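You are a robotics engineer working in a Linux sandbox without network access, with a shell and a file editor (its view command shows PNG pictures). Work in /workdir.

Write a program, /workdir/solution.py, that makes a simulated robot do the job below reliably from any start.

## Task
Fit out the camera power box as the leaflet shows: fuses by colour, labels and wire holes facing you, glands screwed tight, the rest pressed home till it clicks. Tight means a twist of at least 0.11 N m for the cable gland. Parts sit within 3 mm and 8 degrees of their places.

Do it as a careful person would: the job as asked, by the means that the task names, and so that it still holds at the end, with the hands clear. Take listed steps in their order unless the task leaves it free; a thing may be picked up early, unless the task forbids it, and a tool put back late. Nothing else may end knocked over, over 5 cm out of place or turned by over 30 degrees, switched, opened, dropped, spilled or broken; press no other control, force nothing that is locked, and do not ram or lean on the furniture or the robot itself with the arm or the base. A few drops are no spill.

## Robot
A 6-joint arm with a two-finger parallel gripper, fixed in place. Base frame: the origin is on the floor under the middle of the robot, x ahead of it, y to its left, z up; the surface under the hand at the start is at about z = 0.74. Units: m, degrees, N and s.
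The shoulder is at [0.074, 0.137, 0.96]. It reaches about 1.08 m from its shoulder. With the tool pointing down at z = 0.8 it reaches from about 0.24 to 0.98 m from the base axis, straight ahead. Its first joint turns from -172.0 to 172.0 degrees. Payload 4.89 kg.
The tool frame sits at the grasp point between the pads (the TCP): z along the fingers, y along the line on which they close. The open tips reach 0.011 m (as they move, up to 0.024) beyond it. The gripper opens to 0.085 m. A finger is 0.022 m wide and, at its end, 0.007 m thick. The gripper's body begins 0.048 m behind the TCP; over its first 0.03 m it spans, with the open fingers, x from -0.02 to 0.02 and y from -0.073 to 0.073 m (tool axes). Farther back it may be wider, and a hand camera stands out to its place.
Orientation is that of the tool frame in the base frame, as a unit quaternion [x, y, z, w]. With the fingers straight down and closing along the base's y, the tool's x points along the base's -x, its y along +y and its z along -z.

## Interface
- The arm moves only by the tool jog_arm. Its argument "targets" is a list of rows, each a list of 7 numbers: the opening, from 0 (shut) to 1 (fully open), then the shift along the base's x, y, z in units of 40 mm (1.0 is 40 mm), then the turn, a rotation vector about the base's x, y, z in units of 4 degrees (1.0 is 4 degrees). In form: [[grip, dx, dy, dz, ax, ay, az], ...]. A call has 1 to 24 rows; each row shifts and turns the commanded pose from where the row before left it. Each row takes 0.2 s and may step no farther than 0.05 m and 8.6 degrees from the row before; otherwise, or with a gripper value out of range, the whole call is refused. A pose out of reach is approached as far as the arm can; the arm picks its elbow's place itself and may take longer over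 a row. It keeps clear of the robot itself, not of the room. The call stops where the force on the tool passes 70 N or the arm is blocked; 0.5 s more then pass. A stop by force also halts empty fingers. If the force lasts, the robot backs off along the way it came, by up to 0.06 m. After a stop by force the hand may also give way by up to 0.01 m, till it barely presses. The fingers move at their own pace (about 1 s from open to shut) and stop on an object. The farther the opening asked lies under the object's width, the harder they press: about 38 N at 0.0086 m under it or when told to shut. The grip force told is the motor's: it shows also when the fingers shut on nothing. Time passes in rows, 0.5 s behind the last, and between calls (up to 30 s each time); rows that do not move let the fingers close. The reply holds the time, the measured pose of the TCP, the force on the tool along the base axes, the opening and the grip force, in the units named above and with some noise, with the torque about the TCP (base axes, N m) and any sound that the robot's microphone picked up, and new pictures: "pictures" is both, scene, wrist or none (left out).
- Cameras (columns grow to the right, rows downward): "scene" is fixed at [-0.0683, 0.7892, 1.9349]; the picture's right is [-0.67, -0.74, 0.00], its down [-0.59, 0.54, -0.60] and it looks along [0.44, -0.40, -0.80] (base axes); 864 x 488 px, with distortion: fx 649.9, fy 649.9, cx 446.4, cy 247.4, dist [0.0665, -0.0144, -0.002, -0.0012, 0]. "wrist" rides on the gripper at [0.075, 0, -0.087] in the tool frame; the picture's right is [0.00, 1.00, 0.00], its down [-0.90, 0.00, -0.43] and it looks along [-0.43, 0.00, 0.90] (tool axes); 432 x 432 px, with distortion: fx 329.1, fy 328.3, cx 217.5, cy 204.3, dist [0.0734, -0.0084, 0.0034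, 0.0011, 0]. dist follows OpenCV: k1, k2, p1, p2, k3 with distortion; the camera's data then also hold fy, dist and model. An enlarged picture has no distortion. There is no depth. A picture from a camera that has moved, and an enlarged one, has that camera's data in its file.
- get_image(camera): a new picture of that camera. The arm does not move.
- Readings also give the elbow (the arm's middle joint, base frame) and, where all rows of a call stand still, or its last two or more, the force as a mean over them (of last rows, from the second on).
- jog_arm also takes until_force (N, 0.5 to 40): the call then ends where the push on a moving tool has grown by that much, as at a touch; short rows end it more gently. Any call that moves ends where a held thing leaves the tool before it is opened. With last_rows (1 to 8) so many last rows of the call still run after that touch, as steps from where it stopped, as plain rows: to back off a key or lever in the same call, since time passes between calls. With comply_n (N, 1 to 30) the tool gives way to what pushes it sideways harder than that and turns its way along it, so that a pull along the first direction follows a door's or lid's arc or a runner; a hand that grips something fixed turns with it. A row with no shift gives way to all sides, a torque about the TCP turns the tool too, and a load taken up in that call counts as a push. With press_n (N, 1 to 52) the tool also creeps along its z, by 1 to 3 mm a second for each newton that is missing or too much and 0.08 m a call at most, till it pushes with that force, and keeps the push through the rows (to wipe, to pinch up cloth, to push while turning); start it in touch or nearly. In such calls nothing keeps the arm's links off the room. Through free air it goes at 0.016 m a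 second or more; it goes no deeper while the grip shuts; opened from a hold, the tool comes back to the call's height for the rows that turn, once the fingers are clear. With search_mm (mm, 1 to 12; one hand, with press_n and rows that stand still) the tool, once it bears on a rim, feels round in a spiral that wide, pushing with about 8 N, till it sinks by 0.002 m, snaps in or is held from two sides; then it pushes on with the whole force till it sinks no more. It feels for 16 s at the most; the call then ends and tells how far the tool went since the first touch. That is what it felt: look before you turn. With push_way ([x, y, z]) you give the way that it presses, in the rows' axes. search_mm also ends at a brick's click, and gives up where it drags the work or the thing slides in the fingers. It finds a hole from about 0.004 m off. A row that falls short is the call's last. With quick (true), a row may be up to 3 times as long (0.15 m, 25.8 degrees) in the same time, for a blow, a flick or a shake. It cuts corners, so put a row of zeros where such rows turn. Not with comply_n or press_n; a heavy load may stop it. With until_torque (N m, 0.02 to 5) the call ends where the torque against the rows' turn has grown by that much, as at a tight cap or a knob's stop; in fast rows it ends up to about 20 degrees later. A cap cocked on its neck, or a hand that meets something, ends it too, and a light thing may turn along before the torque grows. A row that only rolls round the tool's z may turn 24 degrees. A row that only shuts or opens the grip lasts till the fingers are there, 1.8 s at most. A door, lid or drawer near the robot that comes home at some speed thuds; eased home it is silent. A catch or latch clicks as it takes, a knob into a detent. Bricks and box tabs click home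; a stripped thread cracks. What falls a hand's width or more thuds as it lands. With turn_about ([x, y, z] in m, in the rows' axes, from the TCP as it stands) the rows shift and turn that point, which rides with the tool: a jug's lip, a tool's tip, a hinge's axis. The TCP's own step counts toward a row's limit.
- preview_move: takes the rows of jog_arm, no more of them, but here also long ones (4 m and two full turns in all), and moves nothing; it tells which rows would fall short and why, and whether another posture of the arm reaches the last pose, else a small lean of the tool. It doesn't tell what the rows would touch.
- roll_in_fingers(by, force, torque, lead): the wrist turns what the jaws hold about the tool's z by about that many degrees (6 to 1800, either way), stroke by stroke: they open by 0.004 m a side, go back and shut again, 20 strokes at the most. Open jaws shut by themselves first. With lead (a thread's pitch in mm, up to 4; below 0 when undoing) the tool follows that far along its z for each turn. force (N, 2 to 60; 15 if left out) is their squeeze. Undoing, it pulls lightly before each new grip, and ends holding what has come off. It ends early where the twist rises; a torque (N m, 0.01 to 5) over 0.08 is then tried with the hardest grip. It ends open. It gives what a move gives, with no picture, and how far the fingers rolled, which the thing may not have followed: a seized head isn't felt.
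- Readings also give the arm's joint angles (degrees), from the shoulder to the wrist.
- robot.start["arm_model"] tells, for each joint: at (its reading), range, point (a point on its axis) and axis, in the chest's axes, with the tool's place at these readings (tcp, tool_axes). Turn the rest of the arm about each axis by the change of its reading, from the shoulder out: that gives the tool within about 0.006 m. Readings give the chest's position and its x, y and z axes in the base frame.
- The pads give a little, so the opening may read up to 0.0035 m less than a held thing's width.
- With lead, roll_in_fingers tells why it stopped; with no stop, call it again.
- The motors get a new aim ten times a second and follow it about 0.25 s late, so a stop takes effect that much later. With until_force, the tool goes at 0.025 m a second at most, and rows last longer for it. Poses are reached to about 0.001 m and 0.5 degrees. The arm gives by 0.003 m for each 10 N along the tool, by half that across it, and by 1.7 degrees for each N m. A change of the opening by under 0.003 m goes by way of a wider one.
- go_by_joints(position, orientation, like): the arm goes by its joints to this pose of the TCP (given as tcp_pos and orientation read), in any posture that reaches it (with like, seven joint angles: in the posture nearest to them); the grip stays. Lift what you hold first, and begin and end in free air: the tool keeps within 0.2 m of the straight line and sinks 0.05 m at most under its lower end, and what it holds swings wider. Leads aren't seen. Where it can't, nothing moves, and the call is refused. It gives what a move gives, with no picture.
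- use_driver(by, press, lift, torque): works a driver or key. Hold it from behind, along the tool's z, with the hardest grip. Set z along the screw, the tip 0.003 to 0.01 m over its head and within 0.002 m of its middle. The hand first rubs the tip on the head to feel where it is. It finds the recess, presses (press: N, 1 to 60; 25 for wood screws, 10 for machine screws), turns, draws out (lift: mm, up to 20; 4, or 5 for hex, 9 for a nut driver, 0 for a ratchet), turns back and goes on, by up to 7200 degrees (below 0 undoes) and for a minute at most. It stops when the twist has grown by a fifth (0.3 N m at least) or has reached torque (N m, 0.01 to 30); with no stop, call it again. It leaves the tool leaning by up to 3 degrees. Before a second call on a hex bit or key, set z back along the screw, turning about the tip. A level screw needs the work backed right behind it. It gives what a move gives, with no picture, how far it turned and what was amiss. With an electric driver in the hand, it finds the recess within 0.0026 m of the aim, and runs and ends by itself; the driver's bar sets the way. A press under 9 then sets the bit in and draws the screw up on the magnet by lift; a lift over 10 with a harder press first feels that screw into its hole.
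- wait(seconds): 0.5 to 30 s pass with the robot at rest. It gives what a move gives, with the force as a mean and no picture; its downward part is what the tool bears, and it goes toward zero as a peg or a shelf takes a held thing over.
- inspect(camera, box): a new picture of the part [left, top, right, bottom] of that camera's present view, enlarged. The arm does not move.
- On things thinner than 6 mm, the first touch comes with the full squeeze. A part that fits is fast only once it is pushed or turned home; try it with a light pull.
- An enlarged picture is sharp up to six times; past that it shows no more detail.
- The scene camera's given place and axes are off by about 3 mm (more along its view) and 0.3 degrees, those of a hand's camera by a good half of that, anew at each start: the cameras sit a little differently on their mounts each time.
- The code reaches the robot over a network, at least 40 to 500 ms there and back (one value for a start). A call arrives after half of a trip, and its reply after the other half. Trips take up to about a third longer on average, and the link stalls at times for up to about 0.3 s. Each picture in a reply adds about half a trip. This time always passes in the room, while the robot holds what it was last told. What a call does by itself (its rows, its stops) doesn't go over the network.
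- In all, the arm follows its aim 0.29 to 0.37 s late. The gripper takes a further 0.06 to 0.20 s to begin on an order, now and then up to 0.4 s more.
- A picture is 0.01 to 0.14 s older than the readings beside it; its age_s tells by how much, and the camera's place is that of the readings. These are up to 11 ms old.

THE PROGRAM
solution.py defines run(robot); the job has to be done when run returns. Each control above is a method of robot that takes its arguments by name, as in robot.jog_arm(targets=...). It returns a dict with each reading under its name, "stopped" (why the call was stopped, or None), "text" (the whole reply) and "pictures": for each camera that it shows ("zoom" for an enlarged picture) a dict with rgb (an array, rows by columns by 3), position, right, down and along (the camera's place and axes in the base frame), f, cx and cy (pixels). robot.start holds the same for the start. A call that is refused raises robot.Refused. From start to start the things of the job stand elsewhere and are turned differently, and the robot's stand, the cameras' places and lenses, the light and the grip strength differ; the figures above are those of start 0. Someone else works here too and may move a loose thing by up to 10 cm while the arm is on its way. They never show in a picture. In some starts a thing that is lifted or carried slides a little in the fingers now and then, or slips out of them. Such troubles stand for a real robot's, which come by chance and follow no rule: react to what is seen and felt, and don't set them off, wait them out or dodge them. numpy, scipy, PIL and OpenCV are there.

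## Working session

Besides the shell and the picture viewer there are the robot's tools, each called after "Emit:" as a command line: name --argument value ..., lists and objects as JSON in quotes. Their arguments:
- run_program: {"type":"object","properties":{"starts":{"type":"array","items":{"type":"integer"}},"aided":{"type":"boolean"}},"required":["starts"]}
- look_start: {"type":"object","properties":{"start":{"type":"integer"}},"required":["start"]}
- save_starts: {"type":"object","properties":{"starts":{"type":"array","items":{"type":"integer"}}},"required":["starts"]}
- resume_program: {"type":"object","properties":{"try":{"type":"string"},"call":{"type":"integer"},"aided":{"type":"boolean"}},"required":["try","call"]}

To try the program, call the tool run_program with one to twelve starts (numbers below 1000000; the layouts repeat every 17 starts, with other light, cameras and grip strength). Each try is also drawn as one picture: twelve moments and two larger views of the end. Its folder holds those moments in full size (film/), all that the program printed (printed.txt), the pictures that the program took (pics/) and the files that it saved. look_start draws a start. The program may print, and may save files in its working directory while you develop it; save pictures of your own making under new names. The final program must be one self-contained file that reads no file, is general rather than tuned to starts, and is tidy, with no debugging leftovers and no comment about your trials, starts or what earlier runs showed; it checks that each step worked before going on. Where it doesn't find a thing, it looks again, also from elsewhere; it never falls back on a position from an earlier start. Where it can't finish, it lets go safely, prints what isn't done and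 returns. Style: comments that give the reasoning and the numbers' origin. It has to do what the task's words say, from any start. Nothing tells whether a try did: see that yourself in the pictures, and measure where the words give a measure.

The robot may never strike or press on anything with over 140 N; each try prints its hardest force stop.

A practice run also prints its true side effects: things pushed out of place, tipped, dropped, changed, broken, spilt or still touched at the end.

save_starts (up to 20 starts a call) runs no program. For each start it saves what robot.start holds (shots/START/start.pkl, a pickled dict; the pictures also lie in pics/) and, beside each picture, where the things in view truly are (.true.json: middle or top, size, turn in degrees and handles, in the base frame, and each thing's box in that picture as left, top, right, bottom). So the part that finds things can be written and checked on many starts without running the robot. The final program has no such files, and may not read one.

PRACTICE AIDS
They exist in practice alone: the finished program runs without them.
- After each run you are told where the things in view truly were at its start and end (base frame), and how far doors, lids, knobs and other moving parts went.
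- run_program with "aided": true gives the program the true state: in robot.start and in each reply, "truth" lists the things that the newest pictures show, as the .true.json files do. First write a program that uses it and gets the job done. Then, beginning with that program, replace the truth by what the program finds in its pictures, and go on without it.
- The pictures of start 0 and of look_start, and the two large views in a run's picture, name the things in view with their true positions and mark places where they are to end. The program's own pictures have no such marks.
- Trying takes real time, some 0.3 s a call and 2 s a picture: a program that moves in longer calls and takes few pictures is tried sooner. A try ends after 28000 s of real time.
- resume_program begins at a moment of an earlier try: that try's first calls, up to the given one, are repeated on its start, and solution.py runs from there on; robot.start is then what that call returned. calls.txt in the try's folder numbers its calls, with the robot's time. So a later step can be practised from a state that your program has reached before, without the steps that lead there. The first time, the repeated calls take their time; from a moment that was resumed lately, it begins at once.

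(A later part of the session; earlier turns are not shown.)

```bash
cd /workdir; sed -n 1,620p solution.py
```

```text
"""Fits out the camera power box in the leaflet's order.

The hand camera is first calibrated on the labels of the circuit board, which
also gives the box's place. Each part is then found by its colour, measured by
fitting a small solid model to close pictures, gripped, measured again in the
fingers and pressed or screwed home. A part that lies badly is set down in a
better pose first. Lengths are metres, or millimetres where MM follows; a pose
is a 4 x 4 matrix in the base frame.
"""
from collections import Counter, namedtuple
from contextlib import suppress
from functools import lru_cache

import cv2
import numpy as np
from scipy.optimize import least_squares
from scipy.spatial import ConvexHull
from scipy.spatial.transform import Rotation, Slerp

MM = 0.001
X, Y, Z = np.eye(3)


class Setback(Exception):
    """A step did not work; the caller looks again and retries."""


# ---------------------------------------------------------------- geometry

def unit(v):
    return v / np.maximum(np.linalg.norm(v, axis=-1, keepdims=True), 1e-12)


def dot(a, b):
    return np.einsum('...i,...i->...', a, b)


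def cross(a, b):
    return a[..., [1, 2, 0]] * b[..., [2, 0, 1]] - a[..., [2, 0, 1]] * b[..., [1, 2, 0]]


def turn(axis, degrees):
    return cv2.Rodrigues(np.asarray(axis, float) * np.radians(degrees))[0]


def turn_between(a, b):
    """The rotation vector (degrees, base axes) that takes pose a's axes to b's."""
    return np.degrees(Rotation.from_matrix(b[:3, :3] @ a[:3, :3].T).as_rotvec())


def angle(a, b):
    return np.degrees(np.arccos(np.clip(dot(unit(a), unit(b)), -1, 1)))


def pose(place=(0, 0, 0), axes=np.eye(3)):
    place, axes = np.asarray(place, float), np.asarray(axes)
    result = np.zeros(np.broadcast_shapes(place.shape[:-1], axes.shape[:-2]) + (4, 4))
    result[..., :3, :3], result[..., :3, 3], result[..., 3, 3] = axes, place, 1
    return result


def shifted(frame, by):
    return pose(frame[..., :3, 3] + by, frame[..., :3, :3])


def turned_about(point, rotation):
    return pose(point - rotation @ point, rotation)


def inverse(frame):
    return np.linalg.inv(frame)


def apply(frame, points):
    return np.asarray(points) @ frame[:3, :3].T + frame[:3, 3]


def grid(*steps):
    """All combinations of the given values, one a row."""
    return np.stack(np.meshgrid(*steps, indexing='ij'), -1).reshape(-1, len(steps))


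def around(reach, step):
    count = int(round(reach / step))
    return np.arange(-count, count + 1) * step


def cuboids(*spans):
    """Cuboids from (x0, x1, y0, y1, z0, z1) in mm. Rows: middle, three axes, half sizes."""
    ends = np.array(spans, float).reshape(-1, 3, 2) * MM
    result = np.zeros((len(ends), 5, 3))
    result[:, 0], result[:, 1:4] = ends.mean(2), np.eye(3)
    result[:, 4] = abs(ends[..., 1] - ends[..., 0]) / 2
    return result


def span(x, y, length, width, z0, z1):
    return x - length / 2, x + length / 2, y - width / 2, y + width / 2, z0, z1


def placed(frames, boxes):
    """The cuboids at one pose, or at each of many."""
    result = np.empty(frames.shape[:-2] + boxes.shape)
    result[..., :4, :] = boxes[:, :4] @ np.swapaxes(frames[..., None, :3, :3], -1, -2)
    result[..., 0, :] += frames[..., None, :3, 3]
    result[..., 4, :] = boxes[:, 4]
    return result


def extent(boxes):
    """Half sizes along the base's axes."""
    return (abs(boxes[..., 1:4, :]) * boxes[..., 4, :, None]).sum(-2)


def bottom_of(boxes):
    return (boxes[..., 0, 2] - extent(boxes)[..., 2]).min(-1)


def clearance(groups, obstacles, enough=6 * MM):
    """Each group of cuboids' least gap to the obstacles, by the separating axis test."""
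    result = np.full(len(groups), enough)
    if not len(groups) or not len(obstacles):
        return result
    boxes = groups.reshape(-1, 5, 3)
    reach, size = extent(boxes) + enough, extent(obstacles)
    near = np.ones((len(boxes), len(obstacles)), bool)
    for k in range(3):
        near &= abs(boxes[:, 0, k, None] - obstacles[:, 0, k]) < reach[:, k, None] + size[:, k]
    i, j = np.nonzero(near)

    def gap(a, b, axes):
        along = np.swapaxes(axes, 1, 2)
        room = (abs((a[:, :1] - b[:, :1]) @ along) - a[:, 4:] @ abs(a[:, 1:4] @ along)
                - b[:, 4:] @ abs(b[:, 1:4] @ along))[:, 0]
        return np.where(dot(axes, axes) > 0.5, room, -1).max(1)

    a, b = boxes[i], obstacles[j]
    by_faces = gap(a, b, np.concatenate([a[:, 1:4], b[:, 1:4]], 1))
    close = by_faces < enough
    a, b = a[close], b[close]
    by_edges = gap(a, b, unit(cross(a[:, 1:4, None], b[:, None, 1:4]).reshape(-1, 9, 3)))
    np.minimum.at(result, i[close] // groups.shape[1], np.maximum(by_faces[close], by_edges))
    return result


def behind(points, eye, boxes):
    """Which points the cuboids hide from the eye."""
    if not len(boxes) or not len(points):
        return np.zeros(len(points), bool)
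    axes = np.swapaxes(boxes[:, 1:4], 1, 2)
    start = (points - boxes[:, :1]) @ axes
    way = (eye - points) @ axes + 1e-12
    one, other = (-boxes[:, 4:] - start) / way, (boxes[:, 4:] - start) / way
    enter, leave = np.minimum(one, other).max(2), np.maximum(one, other).min(2)
    return ((enter < leave) & (leave > 0.004) & (enter < 1)).any(0)


# ------------------------------------------------------------------ shapes

class Shape:
    """Convex solids and painted patches (given in mm), kept as sample points.

    An edge sample holds its place, its direction, the normals of its two faces,
    the radius that rounds it and whether it shows only as an outline. A face
    sample holds its place, its normal and its paint.
    """

    def __init__(self, step):
        self.step = step * MM
        self.edges, self.faces = np.zeros((0, 14)), np.zeros((0, 6))
        self.paints = np.zeros(0, str)
        self.solids, self.corners, self.boxes = [], np.zeros((0, 3)), cuboids()
        self.middle, self.radius = np.zeros(3), 0.0

    def block(self, limits, paint, rounding=0.0):
        x0, x1, y0, y1, z0, z1 = np.array(limits) + rounding * np.array([1, -1] * 3)
        outline = [(x0, y0), (x1, y0), (x1, y1), (x0, y1)]
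        return self._solid([[(x, y, z) for x, y in outline] for z in (z0, z1)], paint, rounding)

    def lathe(self, profile, paint, at=(0, 0), sides=24):
        """A solid of revolution from (radius, height) pairs, bottom first."""
        return self._solid([circle(*at, z, r, sides) for r, z in profile], paint, 0.0)

    def patch(self, outline, normal, paint):
        outline = np.array(outline, float) * MM
        if cross(outline[1] - outline[0], outline[2] - outline[1]) @ normal < 0:
            outline = outline[::-1]
        places = self.faces[:, :3]
        self._keep_faces((abs((places - outline[0]) @ normal) > 0.2 * MM)
                         | (self._inset(places, outline, normal) < -0.4 * MM))
        self._face(outline, normal, paint, 0.0)
        for a, b in zip(outline, np.roll(outline, -1, 0)):
            self._edge(a, b, normal, normal, 0.0, False)
        return self

    def _solid(self, rings, paint, rounding):
        rings, rounding = np.array(rings, float) * MM, rounding * MM
        after = np.roll(rings, -1, 1)
        sides = unit(cross(after[:-1] - rings[:-1], rings[1:] - rings[:-1]))
        for level, k in np.ndindex(rings.shape[:2]):
            top = level == len(sides)
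            self._edge(rings[level, k], after[level, k], sides[level - 1, k] if level else -Z,
                       Z if top else sides[level, k], rounding, False)
            if not top:
                self._edge(rings[level, k], rings[level + 1, k], sides[level, k - 1],
                           sides[level, k], rounding, rings.shape[1] > 6)
                self._face(np.array([rings[level, k], after[level, k], after[level + 1, k],
                                     rings[level + 1, k]]), sides[level, k], paint, rounding)
        self._face(rings[-1], Z, paint, rounding)
        self._face(rings[0][::-1], -Z, paint, rounding)
        points = rings.reshape(-1, 3)
        self.solids.append(np.unique(ConvexHull(points).equations.round(7), axis=0)
                           - [0, 0, 0, rounding])
        points = points + np.sign(points - points.mean(0)) * rounding
        self.corners = np.vstack([self.corners, points])
        self.boxes = np.vstack([self.boxes, cuboids(np.c_[points.min(0), points.max(0)] / MM)])
        self.middle = (self.corners.min(0) + self.corners.max(0)) / 2
        self.radius = np.linalg.norm(self.corners - self.middle, axis=1).max()
        return self

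    def _edge(self, a, b, normal, other, rounding, smooth):
        count = max(1, round(np.linalg.norm(b - a) / self.step))
        rest = [*unit(b - a), *normal, *other, rounding, smooth]
        self.edges = np.vstack([self.edges] + [[*(a + (b - a) * (k + 0.5) / count), *rest]
                                               for k in range(count)])

    def _face(self, outline, normal, paint, rounding):
        middle, along = outline.mean(0), unit(outline[1] - outline[0])
        steps = around(np.linalg.norm(outline - middle, axis=1).max(), 1.2 * self.step)
        places = middle + grid(steps, steps) @ np.array([along, cross(normal, along)])
        places = places[self._inset(places, outline, normal) > 0.4 * MM] + rounding * normal
        self.faces = np.vstack([self.faces, np.c_[places, np.tile(normal, (len(places), 1))]])
        self.paints = np.r_[self.paints, np.full(len(places), paint)]

    def _keep_faces(self, keep):
        self.faces, self.paints = self.faces[keep], self.paints[keep]

    @staticmethod
    def _inset(places, outline, normal):
        inward = unit(cross(normal, np.roll(outline, -1, 0) - outline))
        return (places @ inward.T - dot(outline, inward)).min(1, initial=1.0)

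    def _hidden(self, points, eye):
        """Which points the shape itself hides; a ray may graze a solid by 1.5 mm."""
        hidden, way = np.zeros(len(points), bool), unit(eye - points)
        for planes in self.solids:
            rate = way @ planes[:, :3].T + 1e-12
            meet = -(points @ planes[:, :3].T + planes[:, 3] + 0.1 * MM) / rate
            enter = np.where(rate < 0, meet, 0).max(1)
            hidden |= np.where(rate > 0, meet, 1).min(1) - enter > 1.5 * MM
        return hidden

    def seen_edges(self, eye):
        """Edge points seen from the eye, their sideways normals, and which are outline."""
        e = self.edges
        sight = unit(eye - e[:, :3])
        one, other = dot(sight, e[:, 6:9]), dot(sight, e[:, 9:12])
        outline = one * other <= 0
        # A crease beside a face seen nearly edge on merges with the outline.
        seen = outline | ((np.minimum(one, other) > 0.12) & (e[:, 13] == 0))
        e, sight, outline = e[seen], sight[seen], outline[seen]
        bisector, sideways = unit(e[:, 6:9] + e[:, 9:12]), unit(cross(e[:, 3:6], sight))
        sideways[dot(sideways, bisector) < 0] *= -1
        points = e[:, :3] + e[:, 12:13] * np.where(outline[:, None], sideways, bisector)
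        seen = ~self._hidden(points, eye)
        clear = outline | (dot(e[:, 6:9], e[:, 9:12]) > 0.999)
        return points[seen], sideways[seen], clear[seen]

    def seen_faces(self, eye):
        """Face points seen from the eye, their paints, and how squarely each is seen."""
        facing = dot(unit(eye - self.faces[:, :3]), self.faces[:, 3:])
        seen = np.flatnonzero(facing > 0.15)
        seen = seen[~self._hidden(self.faces[seen, :3], eye)]
        return self.faces[seen, :3], self.paints[seen], facing[seen]


def circle(x, y, z, radius, sides=24):
    a = np.arange(sides) * 2 * np.pi / sides
    return np.c_[x + radius * np.cos(a), y + radius * np.sin(a), np.full(sides, z)]


def level_patch(x, y, length, width, z):
    x0, x1, y0, y1 = span(x, y, length, width, z, z)[:4]
    return [(x0, y0, z), (x1, y0, z), (x1, y1, z), (x0, y1, z)]


def front_patch(x, y, width, z0, z1):
    return [(x, y - width / 2, z0), (x, y + width / 2, z0),
            (x, y + width / 2, z1), (x, y - width / 2, z1)]


# The parts' sizes are triangulated from close pictures. Each part's frame is the
# one that it has in the box: origin under its middle, z up, its front facing -x.

BLADE = 6.5       # the length of a fuse's blades


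def fuse_shape(colour):
    shape = Shape(1.0).block(span(0, 0, 19.1, 5.0, BLADE, 18.8), colour, 0.5)
    for x in (-4.65, 4.65):
        shape.block(span(x, 0, 5.2, 0.7, 0, BLADE), 'other')
    return shape


def terminal_shape():
    shape = Shape(1.0).block(span(0, 0, 14, 15.2, 6.8, 22.6), 'green', 0.5)
    shape.block(span(0, 0, 6.7, 14, 0, 6.8), 'green', 0.5)
    for y in (-5.1, 0, 5.1):
        shape.patch(front_patch(-7, y, 3.4, 10.8, 16), -X, 'other')     # wire holes
        shape.patch(circle(1.5, y, 22.6, 1.7, 8), Z, 'other')           # screws
    return shape


def module_shape(colour, width, height):
    shape = Shape(1.5).block(span(0, 0, 20, width, 6.8, height), colour, 1.0)
    shape.block(span(0, 0, 10.5, 19.5, 0, 6.8), 'black')
    return shape.patch(front_patch(-10, 0, width - 5.5, height - 15.3, height - 3), -X, 'other')


def gland_shape():
    shape = Shape(1.5).lathe([(11, 13), (11, 28.5), (8.5, 31)], 'black')
    shape.lathe([(13.5, 7), (13.5, 13)], 'black', sides=6)
    shape.lathe([(7.5, 0), (7.5, 7)], 'black')
    return shape.patch(circle(0, 0, 31, 4.1, 16), Z, 'other')


def battery_shape():
    shape = Shape(3.0).block(span(0, 0, 97, 43, 0, 52), 'black')
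    for x, paint in ((POST, 'red'), (-POST, 'other')):
        shape.patch(level_patch(x, 0, 24, 26, 52), Z, paint)
        shape.lathe([(2.5, 52), (2.5, 59.5)], 'any', (x, 0), 8)
    return shape


def cap_shape(colour):
    shape = Shape(1.0).lathe([(7.5, 0), (7.5, 13.4), (6, 15)], colour)
    return shape.patch(circle(0, 0, 0, 3, 12), -Z, 'any')               # the bore


def cover_shape():
    shape = Shape(3.0).block(span(0, 0, 30, 133, 0, 28), 'any')   # only its top shows a tint
    return shape.patch(level_patch(0, 0, 30, 133, 28), Z, 'clear')


# The box's frame: origin under its middle on the mat, x to its back, y to the
# left. Its sizes (mm) are triangulated like those of the parts.
POST = 33.0                                   # battery posts, from its middle
BOARD_TOP = 9.3
COLUMNS = (0, 27, 54, 81, 108)                # y of the five channels
LABEL_X, FUSE_X, TERMINAL_X, MODULE_X = -35.0, -12.0, -58.0, 42.0
SURGE_Y, RELAY_YS = 7.0, (59.0, 105.0)
BOSS_X, BOSS_YS, BOSS_TOP = -64.2, (-105.8, -55.8), 21.5
TRAY = (29.8, -81.2)
BOARD = span(-10, 54, 152, 150, 3, BOARD_TOP)
MAT = span(-10, 0, 300, 760, -8, 0)
FUSE_HOLDERS = [(-95.0, 194.0 + 38 * k) for k in range(5)]


def board_marks():
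    """The labels of the circuit board: flat and sharp, so good to calibrate on."""
    shape = Shape(2.0)
    for y in COLUMNS:
        shape.patch(level_patch(LABEL_X, y, 11, 21, BOARD_TOP), Z, 'other')
        shape.patch(level_patch(-74.0, y, 6, 21, BOARD_TOP), Z, 'other')
    return shape


# ------------------------------------------------------------------- parts

SQUARE_TURNS = Rotation.create_group('O').as_matrix().round()


class Kind:
    """A sort of part: its shape, its main paint, and how many turns about z leave it the same."""

    def __init__(self, name, shape, paint, folds=1):
        self.name, self.shape, self.paint, self.folds = name, shape, paint, folds
        self.body = shape.boxes[0]
        self.round, self.large = folds > 2, shape.radius > 0.05
        # Turns that leave the body's outline nearly as it is; the details must decide.
        alike = abs(abs(SQUARE_TURNS) @ self.body[4] - self.body[4]).max(1) < 1.3 * MM
        self.lookalikes = [turned_about(self.body[0], r) for r in SQUARE_TURNS[alike]
                           if r[2, 2] > 0 or name != 'fuse cover']
        # The orientations that the search tries; large parts can only rest on a face.
        ups = grid(*[around(1 if self.large else 2, 1)] * 3)
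        ups = ups[(ups[:, 0] >= 0) & (ups.any(1)) & ((ups[:, 1] == 0) | (not self.round))]
        if self.large:
            ups = np.array([Z]) if name == 'fuse cover' else np.eye(3)
        ups = np.unique(unit(ups).round(6), axis=0)
        self.orientations = np.array([
            [turn(Z, yaw) @ righting(up) for yaw in range(0, 360, 5 if self.large else 15)]
            for up in ups])
        self.square = abs(ups).max(1) > 0.99

    def apart(self, frame, other):
        """By how many degrees two poses of the part differ."""
        if self.round:
            return angle(frame[:3, 2], other[:3, 2])
        return min(np.linalg.norm(turn_between(frame, other @ pose(axes=turn(Z, a))))
                   for a in range(0, 360, 360 // self.folds))


def righting(direction):
    """The least rotation that makes the direction point up."""
    axis = cross(direction, Z)
    return turn(unit(axis) if np.linalg.norm(axis) > 1e-6 else X, angle(direction, Z))


FUSES = {colour: Kind(f'{colour} fuse', fuse_shape(colour), colour, 2)
         for colour in ('purple', 'pink', 'red', 'orange')}
GLAND = Kind('gland', gland_shape(), 'black', 6)
COVER = Kind('fuse cover', cover_shape(), 'clear', 2)
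TERMINAL = Kind('terminal block', terminal_shape(), 'green')
RELAY = Kind('relay', module_shape('blue', 28, 33), 'blue')
SURGE = Kind('surge guard', module_shape('yellow', 34, 43), 'yellow')
BATTERY = Kind('battery', battery_shape(), 'black')
RED_CAP, GREY_CAP = (Kind(f'{colour} cap', cap_shape(colour), colour, 12)
                     for colour in ('red', 'grey'))


# What lies on the bench; the tall parts come first, since they may hide the others.
STOCK = {BATTERY: 1, SURGE: 1, RELAY: 2, GLAND: 2, COVER: 1, TERMINAL: 5, RED_CAP: 1, GREY_CAP: 1}


class Part:
    def __init__(self, kind, frame):
        self.kind, self.frame, self.seated = kind, frame, False

    @property
    def middle(self):
        return apply(self.frame, self.kind.shape.middle)

    @property
    def corners(self):
        return apply(self.frame, self.kind.shape.corners)

    @property
    def boxes(self):
        return placed(self.frame, self.kind.shape.boxes)


# ---------------------------------------------------------------- pictures

def ramp(value, low, high):
    return np.clip((value - low) / (high - low), 0, 1)


def blurred(image, sigma):
    return cv2.GaussianBlur(image, (0, 0), sigma)


def contrast(change, level):
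    """The size of a change of light as the eye would judge it; shadows count little."""
    mix = np.float32([[2.4, 2.4, 2.4], [10, -10, 0], [6, 6, -12]])
    return np.linalg.norm(change / (level + 0.004) ** 0.77 @ mix.T, axis=-1)


# Hue, its spread and the least saturation of each paint, once the mat is made white.
HUES = {'purple': (270, 18, 0.14), 'pink': (334, 14, 0.14), 'red': (2, 10, 0.25),
        'orange': (25, 11, 0.3), 'yellow': (52, 13, 0.4), 'green': (128, 16, 0.25)}


def likeness(paint, hue, saturation, value, red_clipped):
    def hue_near(middle, spread):
        off = (hue - middle + 180) % 360 - 180
        if paint in ('pink', 'orange', 'yellow'):   # a clipped red channel pushes the hue from red
            off = np.where(red_clipped & (off * (180 - middle) > 0), off / 6, off)
        return ramp(abs(off), spread + 2, spread - 2)

    if paint in HUES:
        middle, spread, least = HUES[paint]
        return (hue_near(middle, spread) * ramp(saturation, least - 0.04, least + 0.04)
                * ramp(saturation * value, 0.06, 0.1))
    if paint == 'blue':     # a relay has hue 220 and saturation 0.62, the table 211.5 and 0.4
        return (ramp((hue - 211.5) / 9 + (saturation - 0.4) / 0.22, 0.75, 1.15)
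                * hue_near(228, 16) * ramp(saturation, 0.16, 0.24))
    if paint == 'black':    # shadows are as dark, but yellowish on the mat and blue on the table
        shadow = hue_near(50, 50) * ramp(saturation, 0.04, 0.08) * ramp(value, 0.2, 0.28)
        return ramp(value, 0.56, 0.46) * ramp(saturation - 0.02 / (value + 0.01), 0.2, 0.12) * (1 - shadow)
    # The grey cap and the clear cover are bluer than the mat by 3 to 7 %, and paler than the
    # table. Paper labels and well-lit mat are nearly as blue as the cap, but brighter.
    least = 0.018 + 0.022 * ramp(value, 0.75, 1.05) if paint == 'grey' else 0.026
    return (hue_near(215, 35) * ramp(saturation, least - 0.008, least + 0.008)
            * ramp(saturation, 0.3, 0.24) * ramp(value, 0.25, 0.35) * ~red_clipped)


class View:
    """A picture with its camera's pose, and the cuboids that may hide things in it."""

    def __init__(self, picture, correction=np.eye(4), white=160):
        u, _, v = np.linalg.svd(np.c_[picture['right'], picture['down'], picture['along']])
        self.given = pose(picture['position'], u @ v)
        self.frame = self.given @ correction
        self.rgb = np.asarray(picture['rgb'], np.float32)
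        self.focal = np.array([picture['f'], picture.get('fy', picture['f'])])
        self.centre = np.array([picture['cx'], picture['cy']])
        self.bulge = picture.get('dist', [0])[0]
        self.size = np.array(self.rgb.shape[1::-1])
        self.blockers = cuboids()
        self.white, self.cache = np.float32(white), {}

    @property
    def eye(self):
        return self.frame[:3, 3]

    def project(self, points):
        local = (points - self.eye) @ self.frame[:3, :3]
        flat = local[..., :2] / np.maximum(local[..., 2:], 1e-3)
        if self.bulge:
            flat = flat * (1 + self.bulge * dot(flat, flat))[..., None]
        return flat * self.focal + self.centre

    def rays(self, pixels):
        flat = (np.asarray(pixels, float) - self.centre) / self.focal
        flat = flat / (1 + self.bulge * dot(flat, flat))[..., None]
        return unit(flat @ self.frame[:3, :2].T + self.frame[:3, 2])

    def hit(self, pixels, height):
        rays = self.rays(pixels)
        return self.eye + rays * (height - self.eye[2]) / np.minimum(rays[..., 2:], -1e-3)

    def pixel_size(self, point):
        return max((point - self.eye) @ self.frame[:3, 2], 0.02) / self.focal[0]

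    def frames(self, points, border=2):
        pixels = self.project(points)
        return ((pixels > border) & (pixels < self.size - 1 - border)).all(-1)

    def shows(self, points):
        return self.frames(points) & ~behind(points, self.eye, self.blockers)

    def sample(self, image, points):
        """The image's values at a table of points."""
        return cv2.remap(image, self.project(points).astype(np.float32), None,
                         cv2.INTER_LINEAR, borderMode=cv2.BORDER_REPLICATE)

    def paint(self, name):
        """How much each pixel looks like the paint, from 0 to 1."""
        if 'hsv' not in self.cache:
            smooth = blurred(self.rgb, 1.2)
            hue, saturation, value = cv2.split(cv2.cvtColor(smooth / self.white, cv2.COLOR_RGB2HSV))
            saturation[smooth.min(2) > 240] = 0       # burnt out: its tint is the balance's own
            self.cache['hsv'] = hue, saturation, value, smooth[..., 0] > 247
        if name not in self.cache:
            self.cache[name] = np.float32(likeness(name, *self.cache['hsv']))
        return self.cache[name]

    def light(self, sigma):
        """The picture in linear light, in which a blurred edge stays in its place."""
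        if sigma not in self.cache:
            self.cache[sigma] = blurred(((self.rgb + 14) / 269) ** 2.4, sigma)   # sRGB's curve
        return self.cache[sigma]

    def edge_offsets(self, points, sideways, reach):
        """How far sideways of each point the best edge lies, and how sharp a step it is."""
        pixel = self.pixel_size(points.mean(0))
        stride = int(np.ceil(reach / pixel / 16))
        steps = around(max(reach, 3 * pixel) + 2 * stride * pixel, stride * pixel)
        profile = self.sample(self.light(0.5 + 0.6 * stride),
                              points[:, None] + steps[:, None] * sideways[:, None])
        change = profile[:, 2:] - profile[:, :-2]
        slope = contrast(change, profile.mean(1, keepdims=True))
        before, here, after = slope[:, :-2], slope[:, 1:-1], slope[:, 2:]
        steps = steps[2:-2]
        peaks = contrast(change[:, 1:-1], profile[:, 2:-2]) * ((here >= before) & (here >= after))
        best = (np.sqrt(peaks) * np.exp(-0.7 * (steps / steps[-1]) ** 2)).argmax(1)
        a, b, c, peak = (v[np.arange(len(points)), best] for v in (before, here, after, peaks))
        between = np.clip(0.5 * (c - a) / np.maximum(2 * b - a - c, 1e-6), -0.5, 0.5)
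        return steps[best] + between * stride * pixel, peak


def level_grid(frame, xs, ys, z):
    """A table of points (mm) in a level plane of the frame: rows along x, columns along y."""
    return apply(frame, grid(xs, ys, [z]) * MM).reshape(len(xs), len(ys), 3)


# ----------------------------------------------- the box and the calibration

TABLE_GUESS = 0.74     # given with the task; the calibration measures the true height


def greenness(view):
    r, g, b = cv2.split(blurred(view.rgb, 0.8))
    return ramp((g - np.maximum(r, b)) / (g + 10), 0.04, 0.14)


def rough_box(view):
    """The box's pose from its green board and the bands across it; its front faces the robot."""
    green, best = greenness(view), (0.7, None)      # a plain green cloth can score half
    # The bands may cut the board in pieces, so gaps of two widths are closed.
    outlines = [outline for gap in (9, 21) for outline in cv2.findContours(
        cv2.morphologyEx(np.uint8(green > 0.5), cv2.MORPH_CLOSE, np.ones((gap, gap))),
        cv2.RETR_EXTERNAL, cv2.CHAIN_APPROX_SIMPLE)[0]]
    height = TABLE_GUESS - MAT[4] * MM
    ys = np.arange(-8, 117, 6)
    bare = np.vstack([grid([8, 16, 24, 60], ys, [BOARD_TOP]),
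                      grid(np.arange(-80, 61, 10), [-16, 124], [BOARD_TOP])]) * MM
    covered = np.vstack([grid([LABEL_X, FUSE_X - 6, FUSE_X + 6, -92, 74], ys, [BOARD_TOP]),
                         grid(np.arange(-80, 61, 10), [-28], [BOARD_TOP])]) * MM
    shifts = grid(around(30 * MM, 3 * MM), around(30 * MM, 3 * MM), [0])
    for outline in outlines:
        flat = view.hit(outline[:, 0], height + BOARD_TOP * MM)[:, :2]
        middle, sides, heading = cv2.minAreaRect(np.float32(flat))
        if min(sides) < 0.11 or max(sides) > 0.2:
            continue
        for yaw in heading + (np.arange(4)[:, None] * 90 + around(9, 3)).ravel():
            axes = turn(Z, yaw)
            box = pose([*middle, height] - axes @ cuboids(BOARD)[0, 0] * [1, 1, 0], axes)
            on, off = (view.sample(green, apply(box, p) + shifts[:, None]).mean(1)
                       for p in (bare, covered))
            score = on - off
            if score.max() > best[0] and axes[:2, 0] @ middle > 0:
                best = score.max(), shifted(box, shifts[score.argmax()])
    return best[1]


def locate_labels(view, box, swing, reach=20):
    """The box's pose as one close view shows it, by correlating the two rows of labels."""
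    green, best = greenness(view), (0.45, None)
    xs, ys, margin = np.arange(-82, 26, 0.5), np.arange(-18, 126, 0.5), 2 * reach
```

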